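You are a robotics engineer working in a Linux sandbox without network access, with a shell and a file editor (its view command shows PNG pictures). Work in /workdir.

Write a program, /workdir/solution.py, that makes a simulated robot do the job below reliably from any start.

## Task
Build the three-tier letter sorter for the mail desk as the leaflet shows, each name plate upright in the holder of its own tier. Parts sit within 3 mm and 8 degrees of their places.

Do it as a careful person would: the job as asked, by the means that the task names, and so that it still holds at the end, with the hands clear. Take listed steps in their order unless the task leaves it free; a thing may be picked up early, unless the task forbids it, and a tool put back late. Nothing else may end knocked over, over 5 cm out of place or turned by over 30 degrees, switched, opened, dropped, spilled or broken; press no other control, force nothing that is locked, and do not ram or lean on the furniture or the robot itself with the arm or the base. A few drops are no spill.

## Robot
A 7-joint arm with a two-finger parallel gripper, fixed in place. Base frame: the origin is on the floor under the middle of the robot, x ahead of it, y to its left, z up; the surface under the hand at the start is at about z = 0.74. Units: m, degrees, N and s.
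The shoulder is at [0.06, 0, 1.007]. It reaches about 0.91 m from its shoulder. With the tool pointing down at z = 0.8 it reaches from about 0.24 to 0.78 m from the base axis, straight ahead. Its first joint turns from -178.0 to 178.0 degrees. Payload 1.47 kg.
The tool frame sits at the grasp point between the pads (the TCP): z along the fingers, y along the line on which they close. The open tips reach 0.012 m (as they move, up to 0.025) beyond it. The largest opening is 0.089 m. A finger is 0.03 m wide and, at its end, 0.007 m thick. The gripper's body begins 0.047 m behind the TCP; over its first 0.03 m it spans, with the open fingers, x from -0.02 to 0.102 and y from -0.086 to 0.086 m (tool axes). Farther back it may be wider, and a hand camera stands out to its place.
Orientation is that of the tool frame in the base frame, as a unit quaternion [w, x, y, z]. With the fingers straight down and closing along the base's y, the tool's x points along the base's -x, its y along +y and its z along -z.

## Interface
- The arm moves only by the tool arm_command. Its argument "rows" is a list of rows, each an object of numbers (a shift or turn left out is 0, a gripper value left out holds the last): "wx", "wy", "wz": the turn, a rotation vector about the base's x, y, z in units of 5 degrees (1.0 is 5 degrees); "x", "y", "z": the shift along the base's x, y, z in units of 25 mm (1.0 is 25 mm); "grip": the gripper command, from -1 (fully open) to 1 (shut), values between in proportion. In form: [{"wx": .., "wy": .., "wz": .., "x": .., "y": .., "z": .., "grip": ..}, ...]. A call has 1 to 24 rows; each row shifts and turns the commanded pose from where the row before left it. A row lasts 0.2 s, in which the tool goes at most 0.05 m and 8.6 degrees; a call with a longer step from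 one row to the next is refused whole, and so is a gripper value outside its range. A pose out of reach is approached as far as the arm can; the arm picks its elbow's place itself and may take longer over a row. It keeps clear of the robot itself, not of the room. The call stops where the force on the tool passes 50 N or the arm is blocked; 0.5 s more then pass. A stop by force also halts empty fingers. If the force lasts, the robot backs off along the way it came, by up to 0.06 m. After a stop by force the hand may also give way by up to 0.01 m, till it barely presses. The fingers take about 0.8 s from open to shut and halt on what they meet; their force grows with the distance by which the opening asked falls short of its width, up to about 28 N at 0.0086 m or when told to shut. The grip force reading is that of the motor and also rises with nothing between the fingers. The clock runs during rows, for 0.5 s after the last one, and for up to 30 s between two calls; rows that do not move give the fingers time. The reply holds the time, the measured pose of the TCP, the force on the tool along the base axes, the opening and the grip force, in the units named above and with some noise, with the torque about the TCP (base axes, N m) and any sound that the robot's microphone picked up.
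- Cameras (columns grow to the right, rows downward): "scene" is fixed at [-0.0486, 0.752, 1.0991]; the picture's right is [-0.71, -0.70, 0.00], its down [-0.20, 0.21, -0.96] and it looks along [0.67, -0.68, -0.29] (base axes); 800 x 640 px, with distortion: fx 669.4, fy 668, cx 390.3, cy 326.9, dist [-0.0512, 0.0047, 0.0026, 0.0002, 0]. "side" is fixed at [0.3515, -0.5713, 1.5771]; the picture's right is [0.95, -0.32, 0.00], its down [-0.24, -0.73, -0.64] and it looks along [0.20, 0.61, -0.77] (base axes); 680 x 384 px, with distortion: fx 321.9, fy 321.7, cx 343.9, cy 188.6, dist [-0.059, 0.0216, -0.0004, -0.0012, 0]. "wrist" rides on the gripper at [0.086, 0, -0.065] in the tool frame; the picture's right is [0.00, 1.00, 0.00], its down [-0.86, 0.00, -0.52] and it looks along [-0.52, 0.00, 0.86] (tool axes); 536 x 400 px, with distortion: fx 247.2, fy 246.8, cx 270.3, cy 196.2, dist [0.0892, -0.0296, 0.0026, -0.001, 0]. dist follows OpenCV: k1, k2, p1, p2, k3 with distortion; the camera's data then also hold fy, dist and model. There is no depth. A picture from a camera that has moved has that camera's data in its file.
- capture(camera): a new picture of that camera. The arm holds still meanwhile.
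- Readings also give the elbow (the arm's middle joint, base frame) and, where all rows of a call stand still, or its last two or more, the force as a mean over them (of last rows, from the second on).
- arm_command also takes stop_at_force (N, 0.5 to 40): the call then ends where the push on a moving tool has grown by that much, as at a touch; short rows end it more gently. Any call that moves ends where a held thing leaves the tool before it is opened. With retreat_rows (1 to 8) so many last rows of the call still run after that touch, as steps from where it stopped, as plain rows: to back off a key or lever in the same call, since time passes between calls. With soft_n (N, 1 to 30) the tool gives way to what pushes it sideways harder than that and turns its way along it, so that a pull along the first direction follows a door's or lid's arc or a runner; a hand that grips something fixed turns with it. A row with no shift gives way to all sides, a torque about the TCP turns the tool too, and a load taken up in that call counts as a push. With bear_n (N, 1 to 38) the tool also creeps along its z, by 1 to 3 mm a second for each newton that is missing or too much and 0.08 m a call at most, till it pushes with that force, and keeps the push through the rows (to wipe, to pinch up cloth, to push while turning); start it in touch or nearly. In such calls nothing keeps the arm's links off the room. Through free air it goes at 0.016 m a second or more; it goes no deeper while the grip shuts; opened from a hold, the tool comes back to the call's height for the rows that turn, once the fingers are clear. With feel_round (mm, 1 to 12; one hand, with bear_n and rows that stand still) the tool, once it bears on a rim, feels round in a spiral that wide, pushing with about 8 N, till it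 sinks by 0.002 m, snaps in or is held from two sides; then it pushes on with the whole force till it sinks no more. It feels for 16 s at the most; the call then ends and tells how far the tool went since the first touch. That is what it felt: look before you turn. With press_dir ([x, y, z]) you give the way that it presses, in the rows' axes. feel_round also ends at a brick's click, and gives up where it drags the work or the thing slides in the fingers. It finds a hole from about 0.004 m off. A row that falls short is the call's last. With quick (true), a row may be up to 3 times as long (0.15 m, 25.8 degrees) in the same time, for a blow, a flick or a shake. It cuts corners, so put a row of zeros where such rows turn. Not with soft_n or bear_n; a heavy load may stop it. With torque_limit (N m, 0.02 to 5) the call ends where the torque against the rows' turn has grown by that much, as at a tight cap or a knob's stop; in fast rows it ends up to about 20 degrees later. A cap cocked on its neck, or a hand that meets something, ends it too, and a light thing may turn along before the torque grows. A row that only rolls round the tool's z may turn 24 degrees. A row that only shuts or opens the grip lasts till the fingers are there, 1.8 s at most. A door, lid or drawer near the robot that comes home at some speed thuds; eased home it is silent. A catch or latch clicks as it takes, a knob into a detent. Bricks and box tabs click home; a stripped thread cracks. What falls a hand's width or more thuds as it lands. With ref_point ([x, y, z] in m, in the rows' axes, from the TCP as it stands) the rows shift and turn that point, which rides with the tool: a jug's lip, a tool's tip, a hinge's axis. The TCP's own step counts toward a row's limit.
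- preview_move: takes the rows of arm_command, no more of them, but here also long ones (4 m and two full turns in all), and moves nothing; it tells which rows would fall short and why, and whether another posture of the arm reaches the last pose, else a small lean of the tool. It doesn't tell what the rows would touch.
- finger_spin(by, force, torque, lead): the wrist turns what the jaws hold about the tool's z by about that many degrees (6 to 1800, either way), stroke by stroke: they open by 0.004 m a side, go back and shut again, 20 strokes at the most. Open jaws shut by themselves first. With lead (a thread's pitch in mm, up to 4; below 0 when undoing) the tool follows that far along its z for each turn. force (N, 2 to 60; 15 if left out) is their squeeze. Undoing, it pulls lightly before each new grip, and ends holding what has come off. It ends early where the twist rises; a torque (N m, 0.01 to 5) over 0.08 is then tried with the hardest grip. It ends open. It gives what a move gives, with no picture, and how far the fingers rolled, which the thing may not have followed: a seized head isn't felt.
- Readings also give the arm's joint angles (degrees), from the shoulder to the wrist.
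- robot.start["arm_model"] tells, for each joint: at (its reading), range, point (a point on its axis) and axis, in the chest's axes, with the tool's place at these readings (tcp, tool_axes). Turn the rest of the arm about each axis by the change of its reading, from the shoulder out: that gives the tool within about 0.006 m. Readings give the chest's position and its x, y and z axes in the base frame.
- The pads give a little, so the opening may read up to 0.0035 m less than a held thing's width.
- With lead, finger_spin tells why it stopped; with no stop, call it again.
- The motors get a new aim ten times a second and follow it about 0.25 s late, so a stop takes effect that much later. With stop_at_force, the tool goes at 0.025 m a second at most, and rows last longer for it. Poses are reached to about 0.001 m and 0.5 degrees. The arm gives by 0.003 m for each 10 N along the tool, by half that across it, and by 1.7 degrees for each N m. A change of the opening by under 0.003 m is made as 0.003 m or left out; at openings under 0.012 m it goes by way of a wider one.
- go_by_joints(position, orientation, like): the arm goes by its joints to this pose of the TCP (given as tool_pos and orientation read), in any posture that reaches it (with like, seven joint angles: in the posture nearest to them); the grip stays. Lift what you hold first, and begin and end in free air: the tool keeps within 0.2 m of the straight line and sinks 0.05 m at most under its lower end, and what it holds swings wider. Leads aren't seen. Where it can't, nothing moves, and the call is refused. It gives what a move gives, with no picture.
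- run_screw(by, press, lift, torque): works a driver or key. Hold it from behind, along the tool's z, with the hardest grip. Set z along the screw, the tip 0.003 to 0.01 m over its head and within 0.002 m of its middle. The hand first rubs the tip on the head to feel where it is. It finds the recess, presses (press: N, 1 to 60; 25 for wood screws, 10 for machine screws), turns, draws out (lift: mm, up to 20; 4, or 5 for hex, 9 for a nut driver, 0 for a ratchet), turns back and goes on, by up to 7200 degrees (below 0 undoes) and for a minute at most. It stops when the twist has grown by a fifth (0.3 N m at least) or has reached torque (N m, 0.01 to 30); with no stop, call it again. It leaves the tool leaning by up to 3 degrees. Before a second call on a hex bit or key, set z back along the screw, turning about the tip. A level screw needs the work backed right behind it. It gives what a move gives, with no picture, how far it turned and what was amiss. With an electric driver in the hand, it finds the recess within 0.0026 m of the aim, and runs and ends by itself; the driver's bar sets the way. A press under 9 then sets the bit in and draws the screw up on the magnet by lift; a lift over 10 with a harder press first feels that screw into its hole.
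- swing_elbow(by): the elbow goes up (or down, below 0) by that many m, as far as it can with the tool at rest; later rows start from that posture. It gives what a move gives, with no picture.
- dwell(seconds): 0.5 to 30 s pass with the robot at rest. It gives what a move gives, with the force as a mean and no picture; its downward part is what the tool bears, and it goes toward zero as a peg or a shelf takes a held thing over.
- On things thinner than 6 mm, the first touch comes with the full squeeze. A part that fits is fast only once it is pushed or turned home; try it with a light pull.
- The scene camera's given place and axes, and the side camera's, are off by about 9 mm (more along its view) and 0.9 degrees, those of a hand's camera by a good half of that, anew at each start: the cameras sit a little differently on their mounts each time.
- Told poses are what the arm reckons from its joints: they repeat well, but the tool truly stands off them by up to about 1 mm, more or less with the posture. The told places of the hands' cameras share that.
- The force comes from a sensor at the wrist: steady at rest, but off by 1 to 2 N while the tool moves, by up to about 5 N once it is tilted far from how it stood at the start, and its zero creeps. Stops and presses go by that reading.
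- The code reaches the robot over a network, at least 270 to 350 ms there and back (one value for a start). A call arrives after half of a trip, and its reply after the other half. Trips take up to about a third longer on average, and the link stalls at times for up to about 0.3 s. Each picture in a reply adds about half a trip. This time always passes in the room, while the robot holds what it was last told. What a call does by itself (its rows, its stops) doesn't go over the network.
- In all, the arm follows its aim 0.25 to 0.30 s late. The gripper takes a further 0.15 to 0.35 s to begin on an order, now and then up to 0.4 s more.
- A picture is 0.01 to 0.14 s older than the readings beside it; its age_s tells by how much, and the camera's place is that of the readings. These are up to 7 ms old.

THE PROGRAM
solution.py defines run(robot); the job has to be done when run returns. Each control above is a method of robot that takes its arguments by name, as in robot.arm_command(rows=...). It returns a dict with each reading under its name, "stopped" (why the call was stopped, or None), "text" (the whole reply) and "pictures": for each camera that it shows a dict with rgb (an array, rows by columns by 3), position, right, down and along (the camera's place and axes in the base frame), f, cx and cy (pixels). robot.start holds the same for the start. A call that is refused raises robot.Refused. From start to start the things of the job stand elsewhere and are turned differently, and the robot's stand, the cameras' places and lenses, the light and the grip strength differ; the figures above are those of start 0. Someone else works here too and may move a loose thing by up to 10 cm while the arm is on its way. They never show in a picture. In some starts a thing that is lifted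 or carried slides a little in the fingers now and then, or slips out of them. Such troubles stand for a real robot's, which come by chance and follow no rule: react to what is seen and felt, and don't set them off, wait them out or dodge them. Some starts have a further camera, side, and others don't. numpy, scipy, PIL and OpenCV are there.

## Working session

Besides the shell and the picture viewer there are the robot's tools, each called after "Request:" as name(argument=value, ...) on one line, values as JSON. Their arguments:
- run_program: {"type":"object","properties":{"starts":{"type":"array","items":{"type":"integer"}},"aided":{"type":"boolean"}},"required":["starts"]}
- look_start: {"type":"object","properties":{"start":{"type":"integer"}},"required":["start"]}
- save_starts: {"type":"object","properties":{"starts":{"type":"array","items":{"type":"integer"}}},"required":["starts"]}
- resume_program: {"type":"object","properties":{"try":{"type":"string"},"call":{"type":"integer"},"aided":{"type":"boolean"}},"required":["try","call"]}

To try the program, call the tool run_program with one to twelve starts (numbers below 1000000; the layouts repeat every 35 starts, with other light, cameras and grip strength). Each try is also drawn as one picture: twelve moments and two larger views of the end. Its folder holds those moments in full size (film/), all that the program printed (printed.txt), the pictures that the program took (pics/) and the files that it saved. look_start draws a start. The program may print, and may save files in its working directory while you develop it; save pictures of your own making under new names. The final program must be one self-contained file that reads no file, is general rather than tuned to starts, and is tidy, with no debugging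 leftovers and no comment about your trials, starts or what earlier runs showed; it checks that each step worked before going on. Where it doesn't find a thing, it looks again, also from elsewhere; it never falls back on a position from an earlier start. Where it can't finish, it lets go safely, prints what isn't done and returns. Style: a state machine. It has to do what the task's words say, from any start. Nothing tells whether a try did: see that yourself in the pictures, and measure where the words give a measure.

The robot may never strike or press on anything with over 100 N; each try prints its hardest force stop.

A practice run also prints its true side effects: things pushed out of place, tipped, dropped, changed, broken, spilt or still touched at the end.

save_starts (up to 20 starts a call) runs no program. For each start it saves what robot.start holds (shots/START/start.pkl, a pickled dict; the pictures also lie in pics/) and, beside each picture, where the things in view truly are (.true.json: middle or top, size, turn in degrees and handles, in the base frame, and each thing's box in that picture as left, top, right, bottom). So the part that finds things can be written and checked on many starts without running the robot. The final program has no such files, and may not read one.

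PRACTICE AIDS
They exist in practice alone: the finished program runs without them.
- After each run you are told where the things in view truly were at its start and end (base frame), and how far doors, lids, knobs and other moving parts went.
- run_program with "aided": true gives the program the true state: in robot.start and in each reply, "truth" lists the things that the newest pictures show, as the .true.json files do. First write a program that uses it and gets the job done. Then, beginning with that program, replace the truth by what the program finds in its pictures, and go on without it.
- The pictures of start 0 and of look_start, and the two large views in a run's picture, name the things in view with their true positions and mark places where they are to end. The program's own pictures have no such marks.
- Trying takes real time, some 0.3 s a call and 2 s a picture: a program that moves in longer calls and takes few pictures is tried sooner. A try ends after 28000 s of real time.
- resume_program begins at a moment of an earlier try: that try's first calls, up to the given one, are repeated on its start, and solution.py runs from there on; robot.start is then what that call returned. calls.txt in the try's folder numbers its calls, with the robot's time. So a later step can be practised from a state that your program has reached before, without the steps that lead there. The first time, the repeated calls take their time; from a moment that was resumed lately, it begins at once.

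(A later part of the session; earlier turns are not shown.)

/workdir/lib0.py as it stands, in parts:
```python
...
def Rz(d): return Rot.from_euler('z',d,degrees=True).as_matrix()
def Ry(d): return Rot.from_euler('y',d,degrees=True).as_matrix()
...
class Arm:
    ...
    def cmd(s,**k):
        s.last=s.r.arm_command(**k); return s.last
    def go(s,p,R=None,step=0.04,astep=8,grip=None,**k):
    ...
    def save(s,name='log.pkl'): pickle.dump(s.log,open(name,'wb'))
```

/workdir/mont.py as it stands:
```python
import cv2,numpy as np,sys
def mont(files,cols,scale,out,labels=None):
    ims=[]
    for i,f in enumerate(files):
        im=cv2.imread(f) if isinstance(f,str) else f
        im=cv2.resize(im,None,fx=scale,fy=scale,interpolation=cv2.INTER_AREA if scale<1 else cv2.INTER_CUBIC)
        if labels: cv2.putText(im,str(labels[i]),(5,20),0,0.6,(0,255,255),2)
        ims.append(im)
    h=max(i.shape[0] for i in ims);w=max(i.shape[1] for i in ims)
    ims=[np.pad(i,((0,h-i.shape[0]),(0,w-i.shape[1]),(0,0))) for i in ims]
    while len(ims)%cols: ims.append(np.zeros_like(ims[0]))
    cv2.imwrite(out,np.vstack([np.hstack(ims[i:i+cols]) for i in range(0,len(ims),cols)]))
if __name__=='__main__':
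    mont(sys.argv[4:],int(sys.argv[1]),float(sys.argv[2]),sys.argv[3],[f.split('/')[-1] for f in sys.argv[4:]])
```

Request:
run_program(starts=[14], aided=true)

```text
start 14: the program ran to its end; ended at 13 s after 13 calls; force stops 0; side effects: none; picture: runs/004_start14/film.png
truly, at the start (base frame, m): black letter tier middle [0.439, 0.061, 0.76], turned -92.0 degrees; blue letter tier middle [0.427, 0.314, 0.768], turned -90.0 degrees; tier riser middle [0.355, 0.488, 0.786], turned -90.0 degrees; tier riser middle [0.41, 0.488, 0.786], turned -90.0 degrees; tier riser middle [0.465, 0.488, 0.786], turned -90.0 degrees; tier riser middle [0.52, 0.488, 0.786], turned -90.0 degrees; carrying hoop middle [0.258, 0.31, 0.781], turned 0.0 degrees; red name plate middle [0.258, 0.478, 0.763], turned -90.0 degrees; yellow name plate middle [0.303, 0.478, 0.763], turned -90.0 degrees; white letter tier middle [0.424, -0.178, 0.768], turned -87.0 degrees; tier riser middle [0.36, -0.355, 0.786], turned -87.0 degrees; tier riser middle [0.415, -0.353, 0.786], turned -87.0 degrees; tier riser middle [0.47, -0.35, 0.786], turned -87.0 degrees; tier riser middle [0.525, -0.348, 0.786], turned -87.0 degrees; carrying hoop middle [0.255, -0.182, 0.781], turned 3.0 degrees; green name plate middle [0.28, -0.349, 0.763], turned -87.0 degrees
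truly, at the end (base frame, m): black letter tier middle [0.439, 0.061, 0.76], turned -92.0 degrees; blue letter tier middle [0.427, 0.314, 0.768], turned -90.0 degrees; tier riser middle [0.355, 0.488, 0.786], turned -90.0 degrees; tier riser middle [0.41, 0.488, 0.786], turned -90.0 degrees; tier riser middle [0.465, 0.488, 0.786], turned -90.0 degrees; tier riser middle [0.52, 0.488, 0.786], turned -90.0 degrees; carrying hoop middle [0.258, 0.31, 0.781], turned 0.0 degrees; red name plate middle [0.258, 0.478, 0.763], turned -90.0 degrees; yellow name plate middle [0.303, 0.478, 0.763], turned -90.0 degrees; white letter tier middle [0.424, -0.178, 0.768], turned -87.0 degrees; tier riser middle [0.36, -0.355, 0.786], turned -87.0 degrees; tier riser middle [0.415, -0.353, 0.786], turned -87.0 degrees; tier riser middle [0.47, -0.35, 0.786], turned -87.0 degrees; tier riser middle [0.525, -0.348, 0.786], turned -87.0 degrees; carrying hoop middle [0.255, -0.182, 0.781], turned 3.0 degrees; green name plate middle [0.28, -0.349, 0.763], turned -87.0 degrees
 'text', 't', 'tool_pos', 'orientation', 'ft_force', 'wrist_torque', 'grip_width', 'gripper_force', 'joint angles', 'elbow', "joints allow a turn about the tool's z of", 'chest position', 'chest axes', 'truth', 'pictures'])
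taken dict_keys(['stopped', 'text', 'taken', 'truth', 'pictures'])
t: 2.7
tool_pos: [0.5299, 0.0592, 1.0]
orientation: [0.099, 0.002, 0.995, -0.003]
ft_force: [0.4, -0.3, 0.3]
wrist_torque: [0.02, 0.07, 0.01]
grip_width: 0.0888
gripper_force: 0.0
joint angles: [95.6, -41.2, -70.6, 120.6, -47.4, 70.4, -137.9]
elbow: [0.127, -0.1739, 1.239]
joints allow a turn about the tool's z of: [340.0, -50.0]
chest position: [0.0001, -0.0001, 1.0068]
chest axes: [[1.0, 0.0, 0.0], [0.0, 1.0, 0.0], [0.0, 0.0, 1.0]]
t: 4.6
tool_pos: [0.5508, 0.1397, 0.9603]
orientation: [0.107, -0.001, 0.994, 0.0]
ft_force: [0.6, -0.3, -0.1]
wrist_torque: [0.02, 0.08, 0.02]
grip_width: 0.0888
gripper_force: 0.1
joint angles: [114.3, -36.0, -84.4, 118.2, -48.3, 62.4, -130.2]
elbow: [0.1773, -0.1322, 1.2471]
joints allow a turn about the tool's z of: [360.0, -50.0]
chest position: [0.0001, -0.0001, 1.0068]
chest axes: [[1.0, 0.0, 0.0], [0.0, 1.0, 0.0], [0.0, 0.0, 1.0]]
t: 6.7
tool_pos: [0.5497, -0.0194, 0.9602]
orientation: [0.106, -0.003, 0.994, 0.002]
ft_force: [-0.2, -0.2, 0.1]
wrist_torque: [0.01, 0.0, 0.0]
grip_width: 0.0888
gripper_force: 0.1
joint angles: [90.5, -44.2, -78.1, 122.2, -51.8, 64.4, -146.4]
elbow: [0.113, -0.196, 1.2238]
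joints allow a turn about the tool's z of: [350.0, -30.0]
chest position: [0.0001, -0.0001, 1.0068]
chest axes: [[1.0, 0.0, 0.0], [0.0, 1.0, 0.0], [0.0, 0.0, 1.0]]
t: 8.9
tool_pos: [0.5203, 0.1198, 0.889]
orientation: [0.102, 0.006, 0.995, -0.003]
ft_force: [0.7, 0.1, -0.1]
wrist_torque: [-0.04, 0.1, -0.01]
grip_width: 0.0888
gripper_force: 0.2
joint angles: [110.0, -36.9, -87.8, 129.8, -54.9, 53.3, -125.3]
elbow: [0.1691, -0.146, 1.2419]
joints allow a turn about the tool's z of: [360.0, -60.0]
chest position: [0.0001, -0.0001, 1.0068]
chest axes: [[1.0, 0.0, 0.0], [0.0, 1.0, 0.0], [0.0, 0.0, 1.0]]
t: 10.7
tool_pos: [0.5195, 0.0005, 0.8897]
orientation: [0.105, -0.004, 0.995, 0.005]
ft_force: [-0.1, 0.3, 0.2]
wrist_torque: [-0.06, 0.0, -0.01]
grip_width: 0.0888
gripper_force: 0.1
joint angles: [89.6, -44.4, -83.1, 133.3, -58.4, 54.9, -139.8]
elbow: [0.111, -0.2011, 1.2208]
joints allow a turn about the tool's z of: [350.0, -40.0]
chest position: [0.0001, -0.0001, 1.0068]
chest axes: [[1.0, 0.0, 0.0], [0.0, 1.0, 0.0], [0.0, 0.0, 1.0]]
```

```bash
cd /workdir; ls -R runs/004_start14; head -c 1500 runs/004_start14/printed.txt; cat runs/004_start14/calls.txt; python3 -c "
from mont import *
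import glob
fs=sorted(glob.glob('runs/004_start14/pics/*wrist.png'));print(fs)
mont([cv2.imread(f)[::-1,::-1] for f in fs[-4:]],2,1.8,'v/a.png')"
```

```text
runs/004_start14:
calls.txt
film
film.png
log.pkl
pics
printed.txt
solution.py

runs/004_start14/film:
00_0s.png
01_0s.png
02_7s.png
03_7s.png
04_7s.png
05_7s.png
06_13s.png
07_13s.png
08_13s.png
09_13s.png
10_13s.png
11_13s.png

runs/004_start14/pics:
000_scene.json
000_scene.png
000_side.json
000_side.png
000_wrist.json
000_wrist.png
002_wrist.json
002_wrist.png
004_wrist.json
004_wrist.png
006_wrist.json
006_wrist.png
009_wrist.json
009_wrist.png
011_wrist.json
011_wrist.png
013_wrist.json
013_wrist.png
[{'name': 'black letter tier', 'centre': [0.439, 0.061, 0.76], 'size': [0.207, 0.25, 0.04], 'yaw': -92.0, 'tilt': 0, 'foot_top_z': [0.74, 0.78]}, {'name': 'blue letter tier', 'centre': [0.427, 0.314, 0.768], 'size': [0.207, 0.25, 0.04], 'yaw': -90.0, 'tilt': 0, 'foot_top_z': [0.748, 0.788]}, {'name': 'tier riser', 'centre': [0.355, 0.488, 0.786], 'size': [0.015, 0.015, 0.072], 'yaw': -90.0, 'tilt': 0, 'foot_top_z': [0.75, 0.822]}, {'name': 'tier riser', 'centre': [0.41, 0.488, 0.786], 'size': [0.015, 0.015, 0.072], 'yaw': -90.0, 'tilt': 0, 'foot_top_z': [0.75, 0.822]}, {'name': 'tier riser', 'centre': [0.465, 0.488, 0.786], 'size': [0.015, 0.015, 0.072], 'yaw': -90.0, 'tilt': 0, 'foot_top_z': [0.75, 0.822]}, {'name': 'tier riser', 'centre': [0.52, 0.488, 0.786], 'size': [0.015, 0.015, 0.072], 'yaw': -90.0, 'tilt': 0, 'foot_top_z': [0.75, 0.822]}, {'name': 'carrying hoop', 'centre': [0.258, 0.31, 0.781], 'size': [0.015, 0.185, 0.063], 'yaw': 0.0, 'tilt': 0, 'foot_top_z': [0.75, 0.813]}, {'name': 'red name plate', 'centre': [0.258, 0.478, 0.763], 'size': [0.06, 0.003, 0.03], 'yaw': -90.0, 'tilt': 0, 'foot_top_z': [0.748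, 0.778]}, {'name': 'yellow name plate', 'centre': [0.303, 0.478, 0.763], 'size': [0.06, 0.003, 0.03], 'yaw': -90.0, 'tilt': 0, 'foot_top_z': [0.748, 0.778]}, {'name': 'white letter tier', 'centre': [0.424, -0.178, 0.768], 'size': [0.207, 0.25, 0.04], 'yaw': -87.0, 'tilt': 0, 'foot_top_z': [0.748, 0.788]}, {'name': 'tier riser', 'centre': [0.36, -0.355, 0.786], '1 0.9 s arm_command
2 1.2 s capture
3 2.7 s arm_command
4 3.0 s capture
5 4.6 s arm_command
6 4.9 s capture
7 6.7 s arm_command
8 7.1 s capture
9 8.9 s arm_command
10 9.2 s capture
11 10.7 s arm_command
12 11.1 s capture
13 12.9 s arm_command
['runs/004_start14/pics/000_wrist.png', 'runs/004_start14/pics/002_wrist.png', 'runs/004_start14/pics/004_wrist.png', 'runs/004_start14/pics/006_wrist.png', 'runs/004_start14/pics/009_wrist.png', 'runs/004_start14/pics/011_wrist.png', 'runs/004_start14/pics/013_wrist.png']
```

View /workdir/v/a.png

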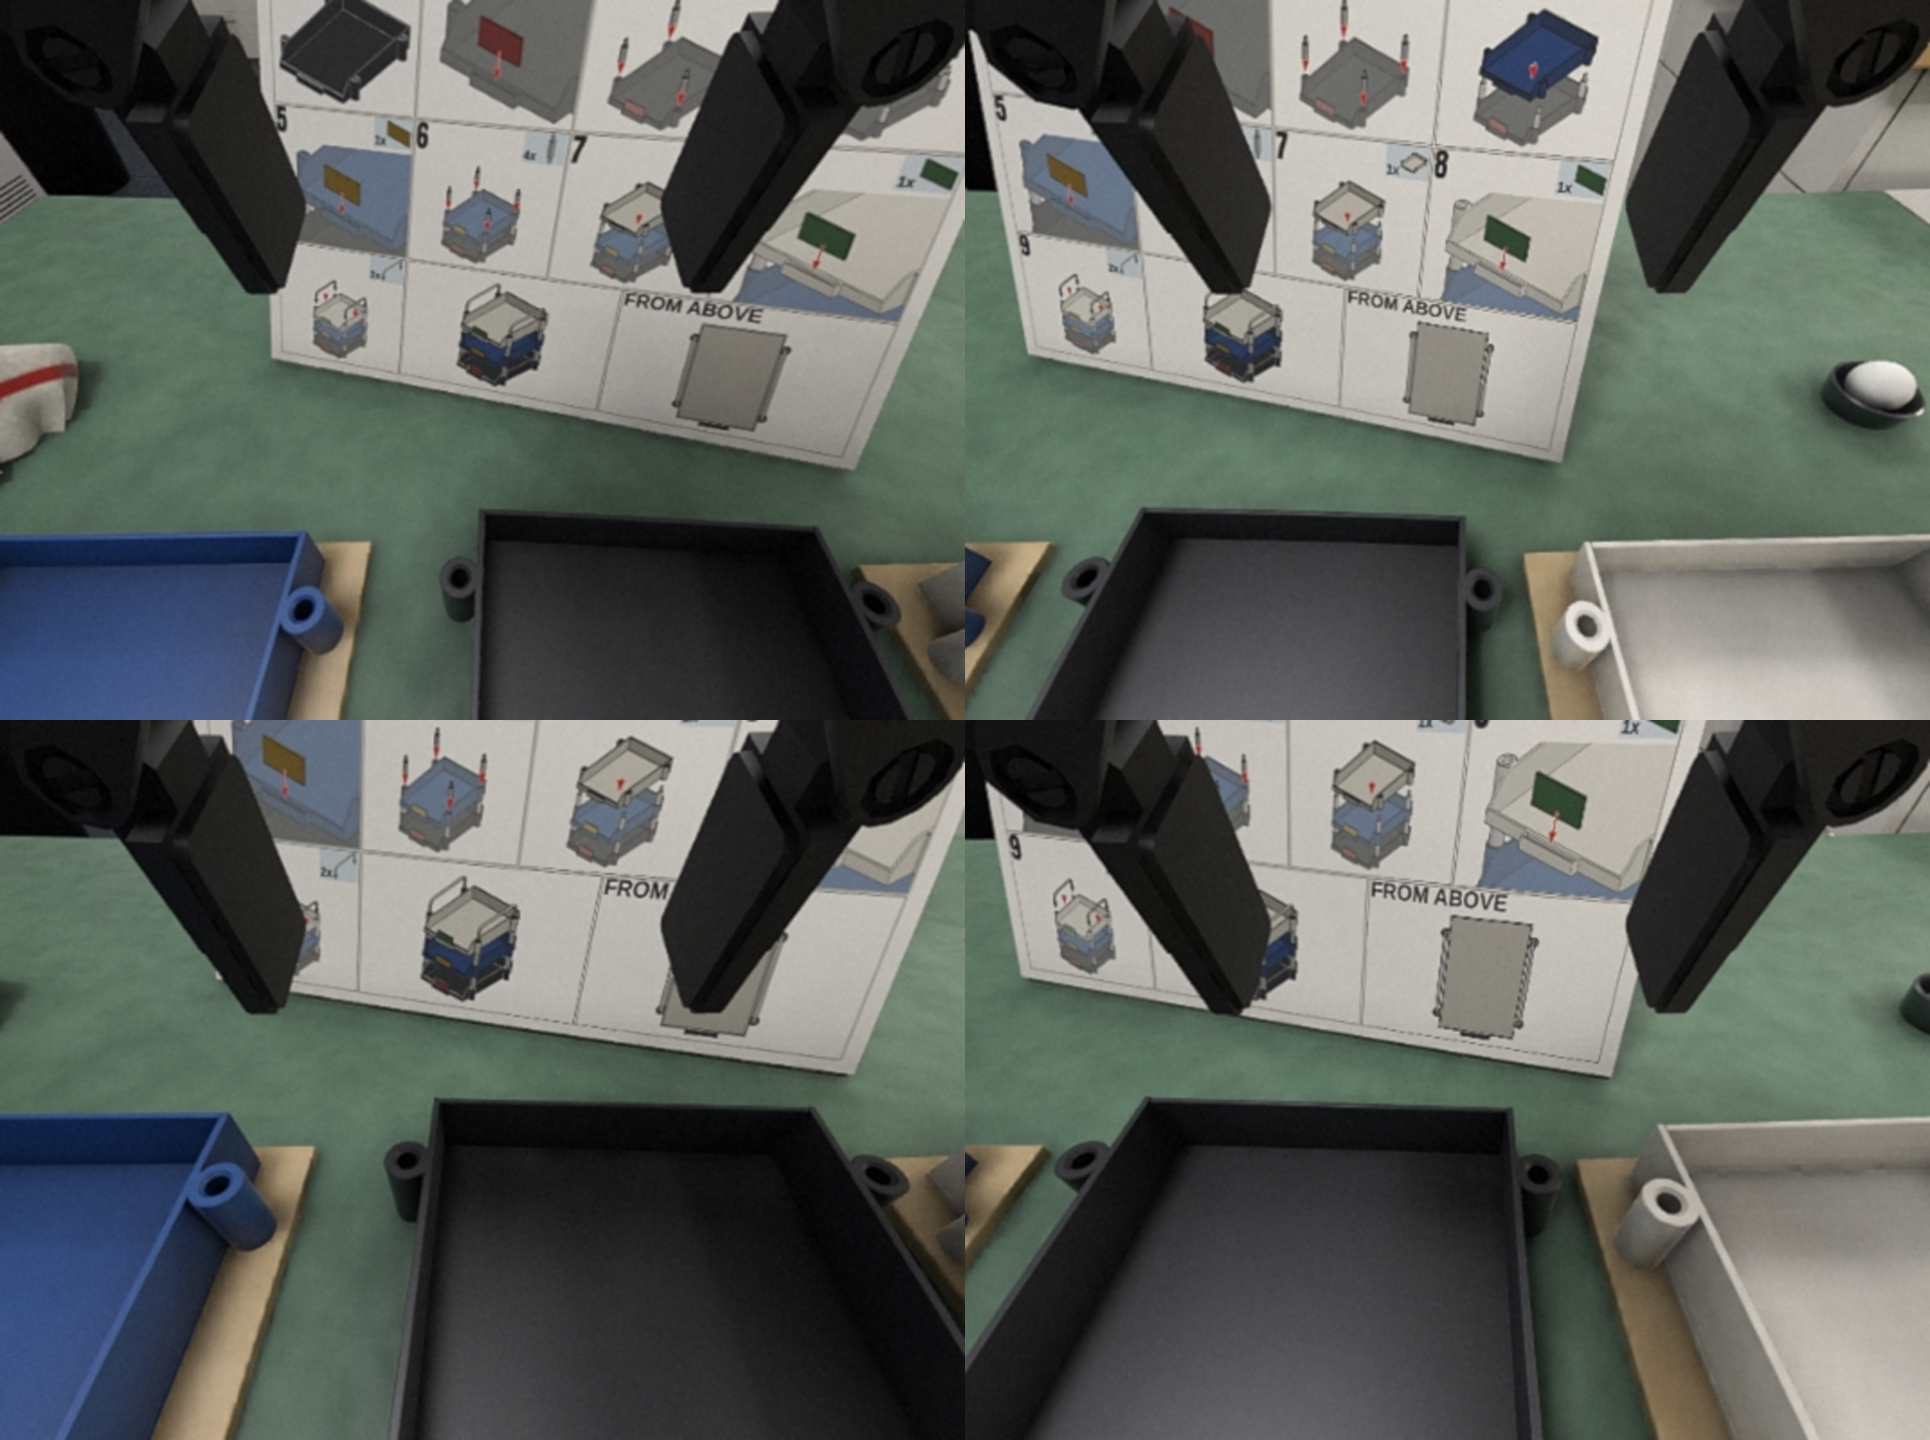

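View /workdir/runs/004_start14/film.png

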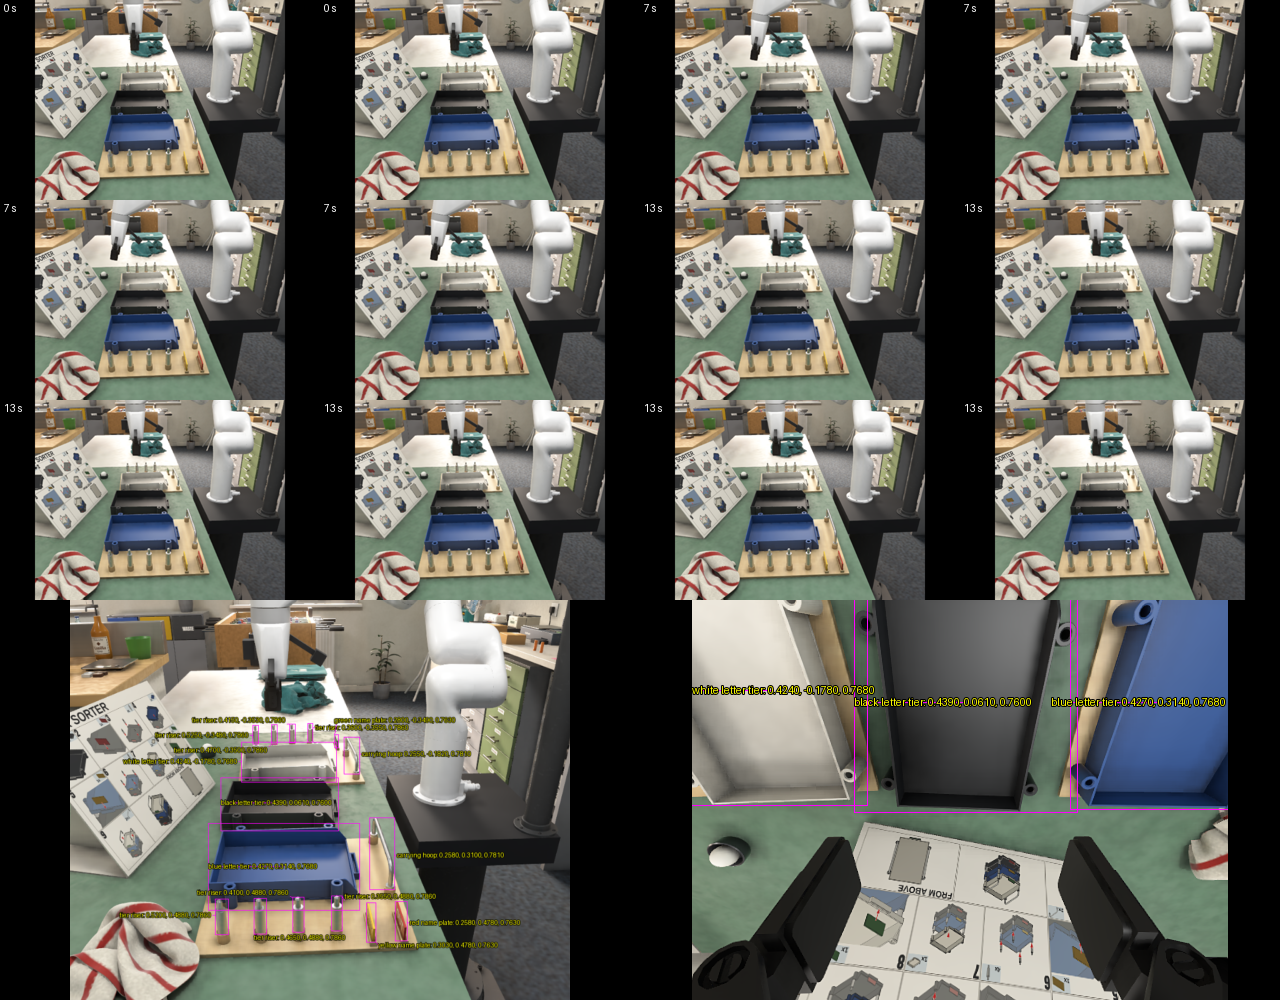

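```bash
cd /workdir; cat >> lib0.py <<'E'
def toolR(psi,pitch=0): return Rz(psi)@np.diag([1.,-1.,-1.])@Ry(pitch)
CAMP=np.array([0.086,0,-0.065]); CAMA=np.array([-0.5166,0,0.8563])
def view(P,d,psi,pitch=0):
    R=toolR(psi,pitch); return np.array(P)-R@(CAMP+d*CAMA),R
E
cat lib0.py > solution.py; cat >> solution.py <<'E'
def run(robot):
    a=Arm(robot)
    a.go([0.42,0.25,1.0],toolR(100))
    def V(P,d,psi,pitch=0,tag=''):
        p,R=view(P,d,psi,pitch)
        if np.linalg.norm(p-a.p)>0.06 or Rot.from_matrix(R@a.R.T).magnitude()>0.3:
            z=max(p[2],a.p[2],0.93)
            a.go([a.p[0],a.p[1],z]); a.go([p[0],p[1],z],R)
        r=a.go(p,R); r=a.cmd(rows=[{}]*2); a.log.append((tag,dict(a.last,pictures=robot.capture(camera='wrist')['pictures'])))
        print(tag,np.round(p,3),a.last['tool_pos'],a.last['joint angles'])
    B=np.array([0.527,0.314,0.78])
    for psi in (170,90,0,-90):
        V(B,0.30,psi,10,'blue')
    for psi in (-90,0,90,170):
        V([0.405,0.314,0.765],0.15,psi,0,'holder')
    V([0.455,0.488,0.79],0.16,170,-25,'riser')
    V([0.455,0.488,0.79],0.15,90,-30,'riser')
    V([0.38,0.478,0.765],0.14,90,0,'plate')
    V([0.38,0.478,0.765],0.14,170,-20,'plate')
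    V([0.38,0.478,0.765],0.17,0,0,'plate')
    V([0.358,0.31,0.79],0.18,170,-30,'hoop')
    V([0.358,0.395,0.78],0.13,170,-30,'hoop')
    V([0.455,0.22,0.788],0.125,90,0,'boss')
    V([0.625,0.22,0.788],0.125,90,0,'boss')
    W=np.array([0.527,-0.174,0.78])
    for psi in (90,0,-90,-170):
        V(W,0.30,psi,10,'white')
    for psi in (-170,-90,0,90):
        V([0.405,-0.174,0.765],0.15,psi,0,'holder')
    K=np.array([0.518,0.057,0.77])
    for psi in (90,0,-90):
        V(K,0.28,psi,10,'black')
    a.save()
E
```

```text
(no output)
```

Request:
run_program(starts=[3])

```text
start 3: the program ran to its end; ended at 217 s after 141 calls; force stops 0; side effects: none; picture: runs/005_start3/film.png
truly, at the start (base frame, m): black letter tier middle [0.518, 0.057, 0.76], turned -90.0 degrees; blue letter tier middle [0.527, 0.314, 0.768], turned -90.0 degrees; tier riser middle [0.455, 0.488, 0.786], turned -90.0 degrees; tier riser middle [0.51, 0.488, 0.786], turned -90.0 degrees; tier riser middle [0.565, 0.488, 0.786], turned -90.0 degrees; tier riser middle [0.62, 0.488, 0.786], turned -90.0 degrees; carrying hoop middle [0.358, 0.31, 0.781], turned 0.0 degrees; red name plate middle [0.358, 0.478, 0.763], turned -90.0 degrees; yellow name plate middle [0.403, 0.478, 0.763], turned -90.0 degrees; white letter tier middle [0.527, -0.174, 0.768], turned -90.0 degrees; tier riser middle [0.455, -0.348, 0.786], turned -90.0 degrees; tier riser middle [0.51, -0.348, 0.786], turned -90.0 degrees; tier riser middle [0.565, -0.348, 0.786], turned -90.0 degrees; tier riser middle [0.62, -0.348, 0.786], turned -90.0 degrees; carrying hoop middle [0.358, -0.17, 0.781], turned 0.0 degrees; green name plate middle [0.375, -0.338, 0.763], turned -90.0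 degrees
truly, at the end (base frame, m): black letter tier middle [0.518, 0.057, 0.76], turned -90.0 degrees; blue letter tier middle [0.527, 0.314, 0.768], turned -90.0 degrees; tier riser middle [0.455, 0.488, 0.786], turned -90.0 degrees; tier riser middle [0.51, 0.488, 0.786], turned -90.0 degrees; tier riser middle [0.565, 0.488, 0.786], turned -90.0 degrees; tier riser middle [0.62, 0.488, 0.786], turned -90.0 degrees; carrying hoop middle [0.358, 0.31, 0.781], turned 0.0 degrees; red name plate middle [0.358, 0.478, 0.763], turned -90.0 degrees; yellow name plate middle [0.403, 0.478, 0.763], turned -90.0 degrees; white letter tier middle [0.527, -0.174, 0.768], turned -90.0 degrees; tier riser middle [0.455, -0.348, 0.786], turned -90.0 degrees; tier riser middle [0.51, -0.348, 0.786], turned -90.0 degrees; tier riser middle [0.565, -0.348, 0.786], turned -90.0 degrees; tier riser middle [0.62, -0.348, 0.786], turned -90.0 degrees; carrying hoop middle [0.358, -0.17, 0.781], turned 0.0 degrees; green name plate middle [0.375, -0.338, 0.763], turned -90.0 degrees
3, 26.0, -56.1, 95.7, 18.9, 60.9, 20.5]
blue [0.527 0.279 0.981] [0.5276, 0.2795, 0.9804] [87.3, 39.4, -73.6, 89.2, 28.3, 82.1, 102.2]
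holder [0.405 0.323 0.828] [0.4053, 0.3231, 0.8292] [110.6, 35.5, -72.3, 123.7, 43.8, 53.4, 102.1]
holder [0.396 0.314 0.828] [0.3963, 0.3138, 0.8289] [103.5, 20.8, -61.7, 128.6, 26.8, 44.1, 23.4]
holder [0.405 0.305 0.828] [0.4044, 0.3062, 0.8287] [99.8, 19.9, -59.3, 128.4, 24.8, 43.8, -65.9]
holder [0.413 0.313 0.828] [0.4125, 0.3118, 0.8286] [95.5, 20.9, -55.7, 126.0, 25.1, 44.9, -146.9]
riser [0.428 0.493 0.857] [0.4271, 0.4934, 0.8566] [104.0, 42.9, -53.3, 101.0, 14.3, 42.1, -118.0]
riser [0.455 0.512 0.849] [0.4455, 0.5054, 0.926] [70.3, 69.6, -47.2, 22.5, 17.9, 108.5, -65.9]
plate [0.38  0.464 0.82 ] [0.3812, 0.4637, 0.8199] [96.7, 39.0, -48.9, 103.0, 35.6, 54.5, -57.4]
plate [0.374 0.479 0.821] [0.3746, 0.4784, 0.8208] [100.5, 34.5, -42.4, 110.0, 5.0, 37.9, -109.3]
plate [0.382 0.478 0.846] [0.3818, 0.4771, 0.8462] [106.3, 49.7, -66.0, 97.4, 49.2, 66.9, 26.3]
hoop [0.308 0.319 0.864] [0.3085, 0.3184, 0.8635] [99.0, -7.7, -35.8, 146.0, -52.2, 43.5, -66.5]
hoop [0.351 0.396 0.83 ] [0.3499, 0.3965, 0.8292] [100.6, 16.3, -39.4, 130.7, -35.6, 32.6, -77.4]
boss [0.455 0.199 0.83 ] [0.455, 0.1982, 0.8297] [80.9, 12.4, -54.5, 132.9, 15.4, 41.1, -74.8]
boss [0.625 0.199 0.83 ] [0.6249, 0.1985, 0.8304] [55.8, 43.3, -46.8, 93.0, 35.3, 59.2, -91.4]
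white [ 0.527 -0.139  0.981] [0.5266, -0.1408, 0.9816] [40.9, 12.5, -67.0, 107.3, 21.4, 73.2, -123.5]
white [ 0.562 -0.174  0.981] [0.5611, -0.1742, 0.9806] [53.7, 26.1, -84.8, 109.9, 34.8, 62.8, -43.6]
white [ 0.527 -0.209  0.981] [0.5269, -0.2088, 0.9811] [52.6, 50.2, -96.9, 107.3, 44.1, 76.1, 35.7]
white [ 0.493 -0.18   0.981] [0.4922, -0.1797, 0.9811] [47.2, 62.1, -103.4, 102.1, 50.6, 99.2, 109.0]
holder [ 0.413 -0.173  0.828] [0.4135, -0.1733, 0.8292] [60.9, 69.6, -96.3, 136.9, 71.0, 79.2, 95.1]
holder [ 0.405 -0.165  0.828] [0.4054, -0.1658, 0.8291] [65.7, 51.1, -94.4, 140.5, 60.2, 63.5, 21.1]
holder [ 0.396 -0.174  0.828] [0.397, -0.1739, 0.8282] [70.6, 22.6, -96.5, 144.6, 33.4, 43.3, -52.2]
holder [ 0.405 -0.183  0.828] [0.4049, -0.1822, 0.8283] [90.9, 2.8, -118.5, 144.1, 3.9, 37.4, -120.7]
black [0.518 0.084 0.952] [0.5185, 0.0844, 0.9521] [98.7, 8.1, -95.3, 120.4, 21.0, 61.2, -96.8]
black [0.545 0.057 0.952] [0.5454, 0.0568, 0.9521] [94.5, 36.8, -98.7, 122.2, 43.7, 60.1, -24.1]
black [0.518 0.03  0.952] [0.5183, 0.0295, 0.9527] [85.9, 59.9, -102.8, 116.1, 49.2, 81.7, 57.7]
```

```bash
cd /workdir; python3 -c "
from mont import *
import pickle
L=pickle.load(open('runs/005_start3/log.pkl','rb'))
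I=[r['pictures']['wrist']['rgb'][...,::-1].copy() for t,r in L]
print(len(I))
mont([I[i] for i in (0,1,4,5,6,7,8,10,11,12,13,14,15,16,21,22)],4,0.9,'v/a.png',(0,1,4,5,6,7,8,10,11,12,13,14,15,16,21,22))
r=L[0][1];print({k:v for k,v in r['pictures']['wrist'].items() if k!='rgb'})"
```

```text
28
{'position': array([0.4198, 0.3317, 1.0601]), 'right': array([0.1781, 0.984 , 0.0039]), 'down': array([ 0.9169, -0.1675,  0.3623]), 'along': array([ 0.3572, -0.061 , -0.9321]), 'f': 247.2, 'cx': 270.3, 'cy': 196.2, 'fy': 246.8, 'dist': array([ 0.0892, -0.0296,  0.0026, -0.001 ,  0.    ]), 'model': 'radial', 'age_s': 0.033}
```

View /workdir/v/a.png

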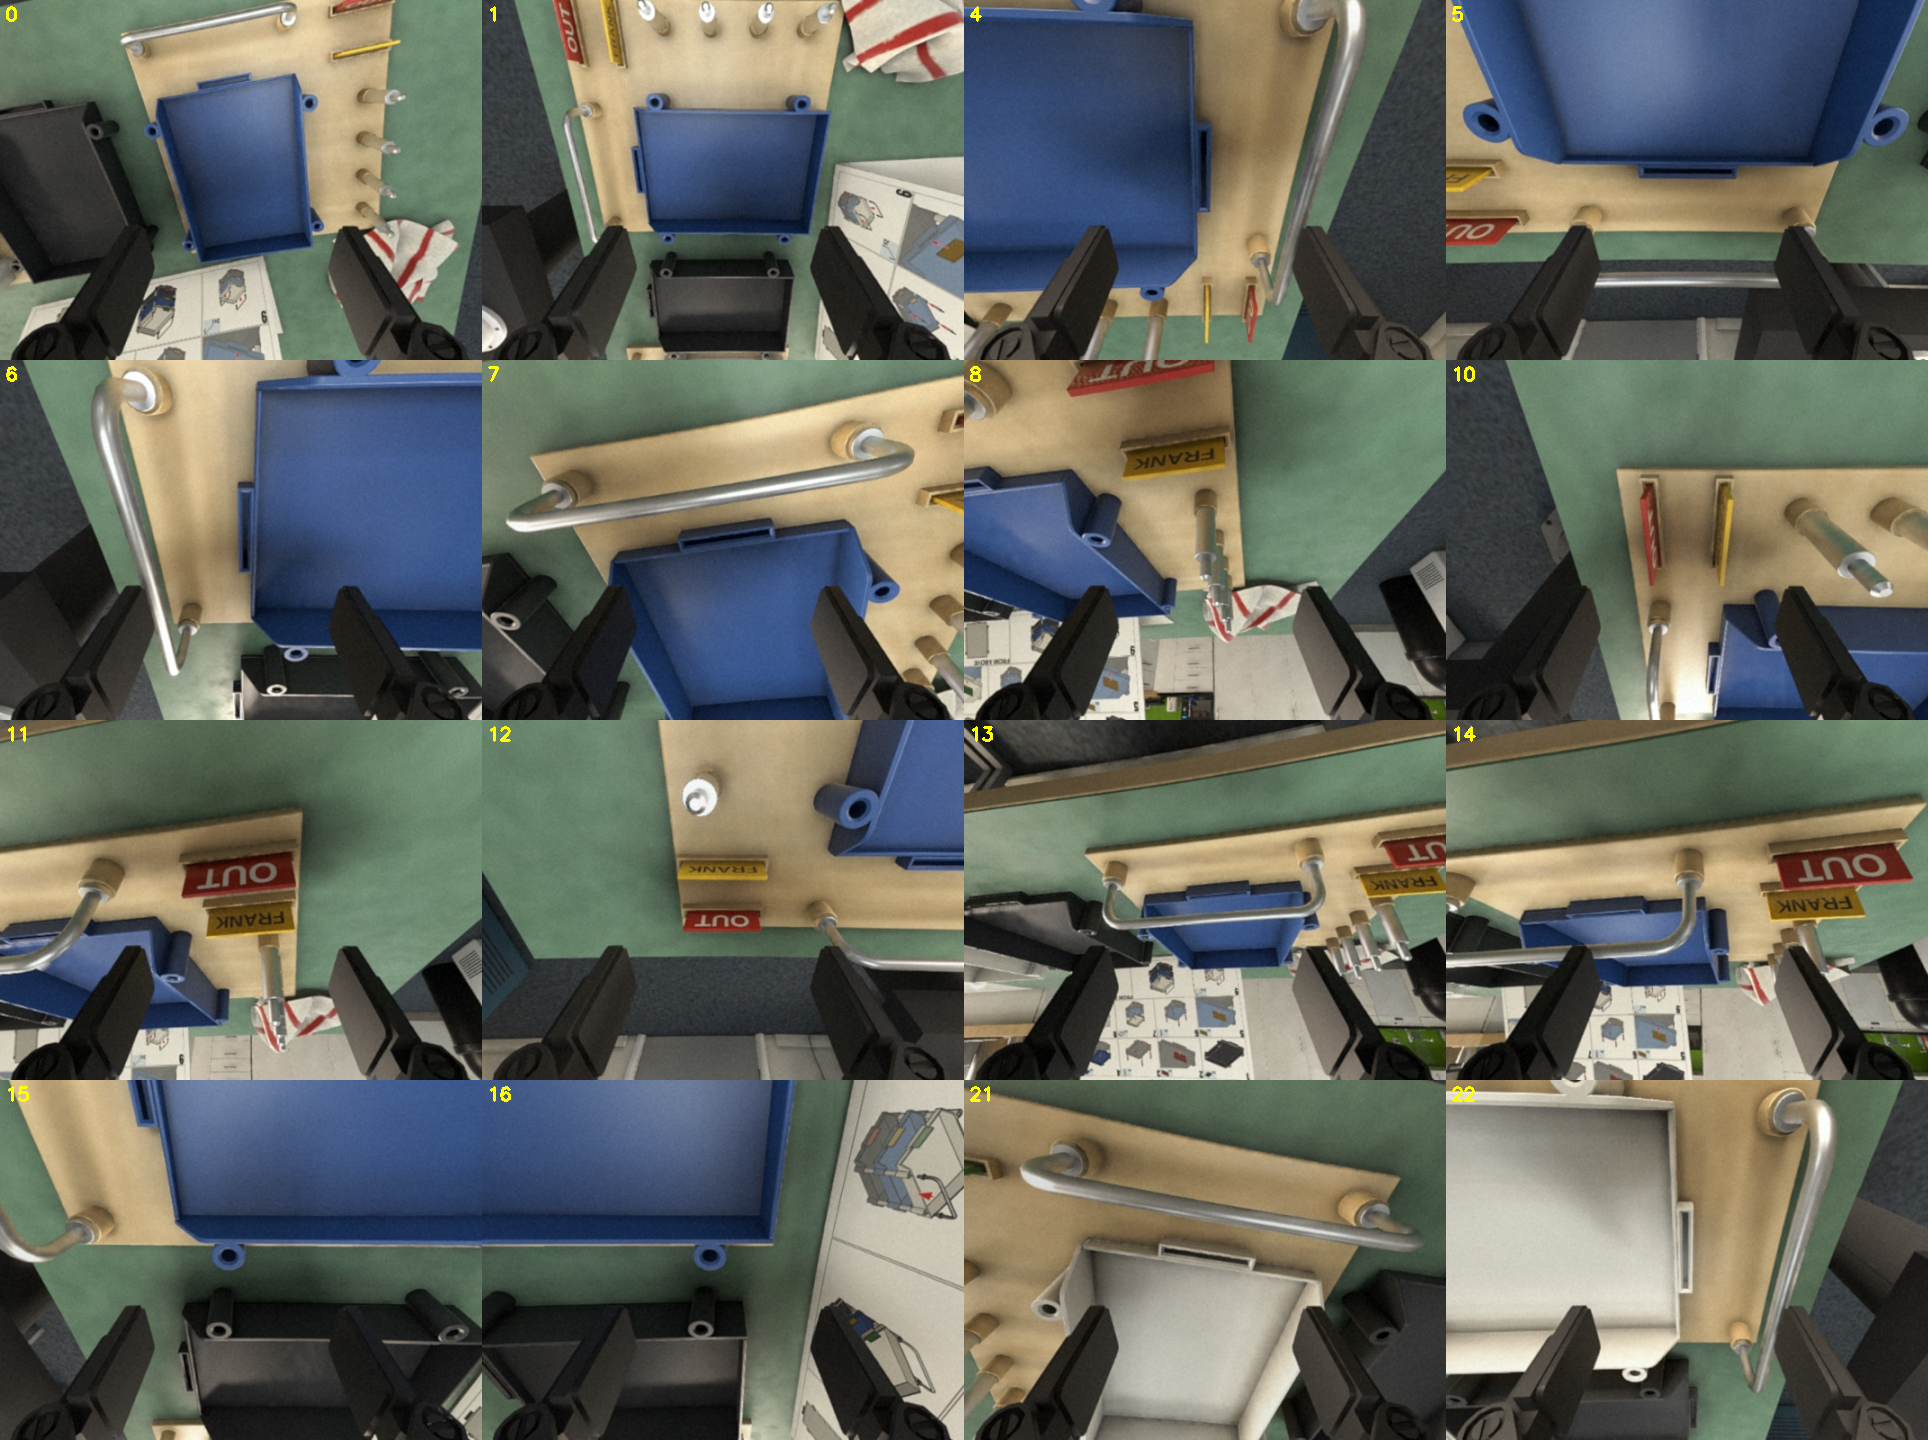

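```bash
cd /workdir; cat > geo.py <<'E'
import numpy as np, cv2, pickle
from lib0 import *
from mont import mont
class Cam:
    def __init__(s,pic):
        s.rgb=pic['rgb']; s.p=np.array(pic['position'],float)
        M=np.array([pic['right'],pic['down'],pic['along']],float).T
        U,_,V=np.linalg.svd(M); s.R=U@V
        s.f=np.array([pic['f'],pic.get('fy',pic['f'])]); s.c=np.array([pic['cx'],pic['cy']]); s.d=np.array(pic['dist'])
    def proj(s,P,he=None):
        Q=(np.asarray(P)-s.p)@s.R
        if he is not None: Q=(Q-he[:3])@Rot.from_rotvec(he[3:6]).as_matrix()
        x=Q[...,0]/Q[...,2];y=Q[...,1]/Q[...,2]; r2=np.minimum(x*x+y*y,2.6); k1,k2,p1,p2,k3=s.d
        g=1+k1*r2+k2*r2*r2
        return np.stack([x*g+2*p1*x*y+p2*(r2+2*x*x),y*g+p1*(r2+2*y*y)+2*p2*x*y],-1)*s.f+s.c
def ortho(c,O,A,B,ra,rb,res,he=None):
    a=np.arange(ra[0],ra[1],res);b=np.arange(rb[0],rb[1],res)
    P=np.array(O)+a[None,:,None]*np.array(A)+b[:,None,None]*np.array(B)
    uv=c.proj(P,he).astype(np.float32)
    im=cv2.remap(c.rgb,uv[...,0],uv[...,1],cv2.INTER_CUBIC)[...,::-1].copy()
    for i,v in enumerate(a):
        if abs(v*100-round(v*100))<res*50-1e-9: cv2.line(im,(i,0),(i,8),(0,255,255)); cv2.putText(im,str(round(v*100)),(i-6,20),0,0.35,(0,255,255))
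    for i,v in enumerate(b):
        if abs(v*100-round(v*100))<res*50-1e-9: cv2.line(im,(0,i),(8,i),(0,255,255)); cv2.putText(im,str(round(v*100)),(10,i+4),0,0.35,(0,255,255))
    return im
E
python3 -c "
from geo import *
L=pickle.load(open('runs/005_start3/log.pkl','rb'))
C=[Cam(r['pictures']['wrist']) for t,r in L]
O=[0.527,-0.174,0.788]
a=ortho(C[17],O,[1,0,0],[0,-1,0],(-0.14,0.14),(-0.12,0.12),0.0004)
b=ortho(C[22],[0.527,-0.174,0.762],[1,0,0],[0,-1,0],(-0.15,-0.08),(-0.05,0.05),0.0002)
c=ortho(C[24],[0.527,-0.174,0.762],[1,0,0],[0,-1,0],(-0.15,-0.08),(-0.05,0.05),0.0002)
d=ortho(C[10],[0.455,0.488,0.75],[1,0,0],[0,0,-1],(-0.03,0.03),(-0.08,0.01),0.0002)
e=ortho(C[8],[0.455,0.488,0.75],[0,-1,0],[0,0,-1],(-0.03,0.03),(-0.08,0.01),0.0002)
f=ortho(C[14],[0.358,0.395,0.75],[0,-1,0],[0,0,-1],(-0.03,0.06),(-0.08,0.01),0.0002)
h=600
P=lambda i:np.pad(i,((0,h-i.shape[0]),(0,0),(0,0)))
t=np.hstack([P(a),P(b),P(c)]);h=450;u=np.hstack([P(d),P(e),P(f)])
cv2.imwrite('v/a.png',np.vstack([t,np.pad(u,((0,0),(0,t.shape[1]-u.shape[1]),(0,0)))]))
"
```

```text
(no output)
```

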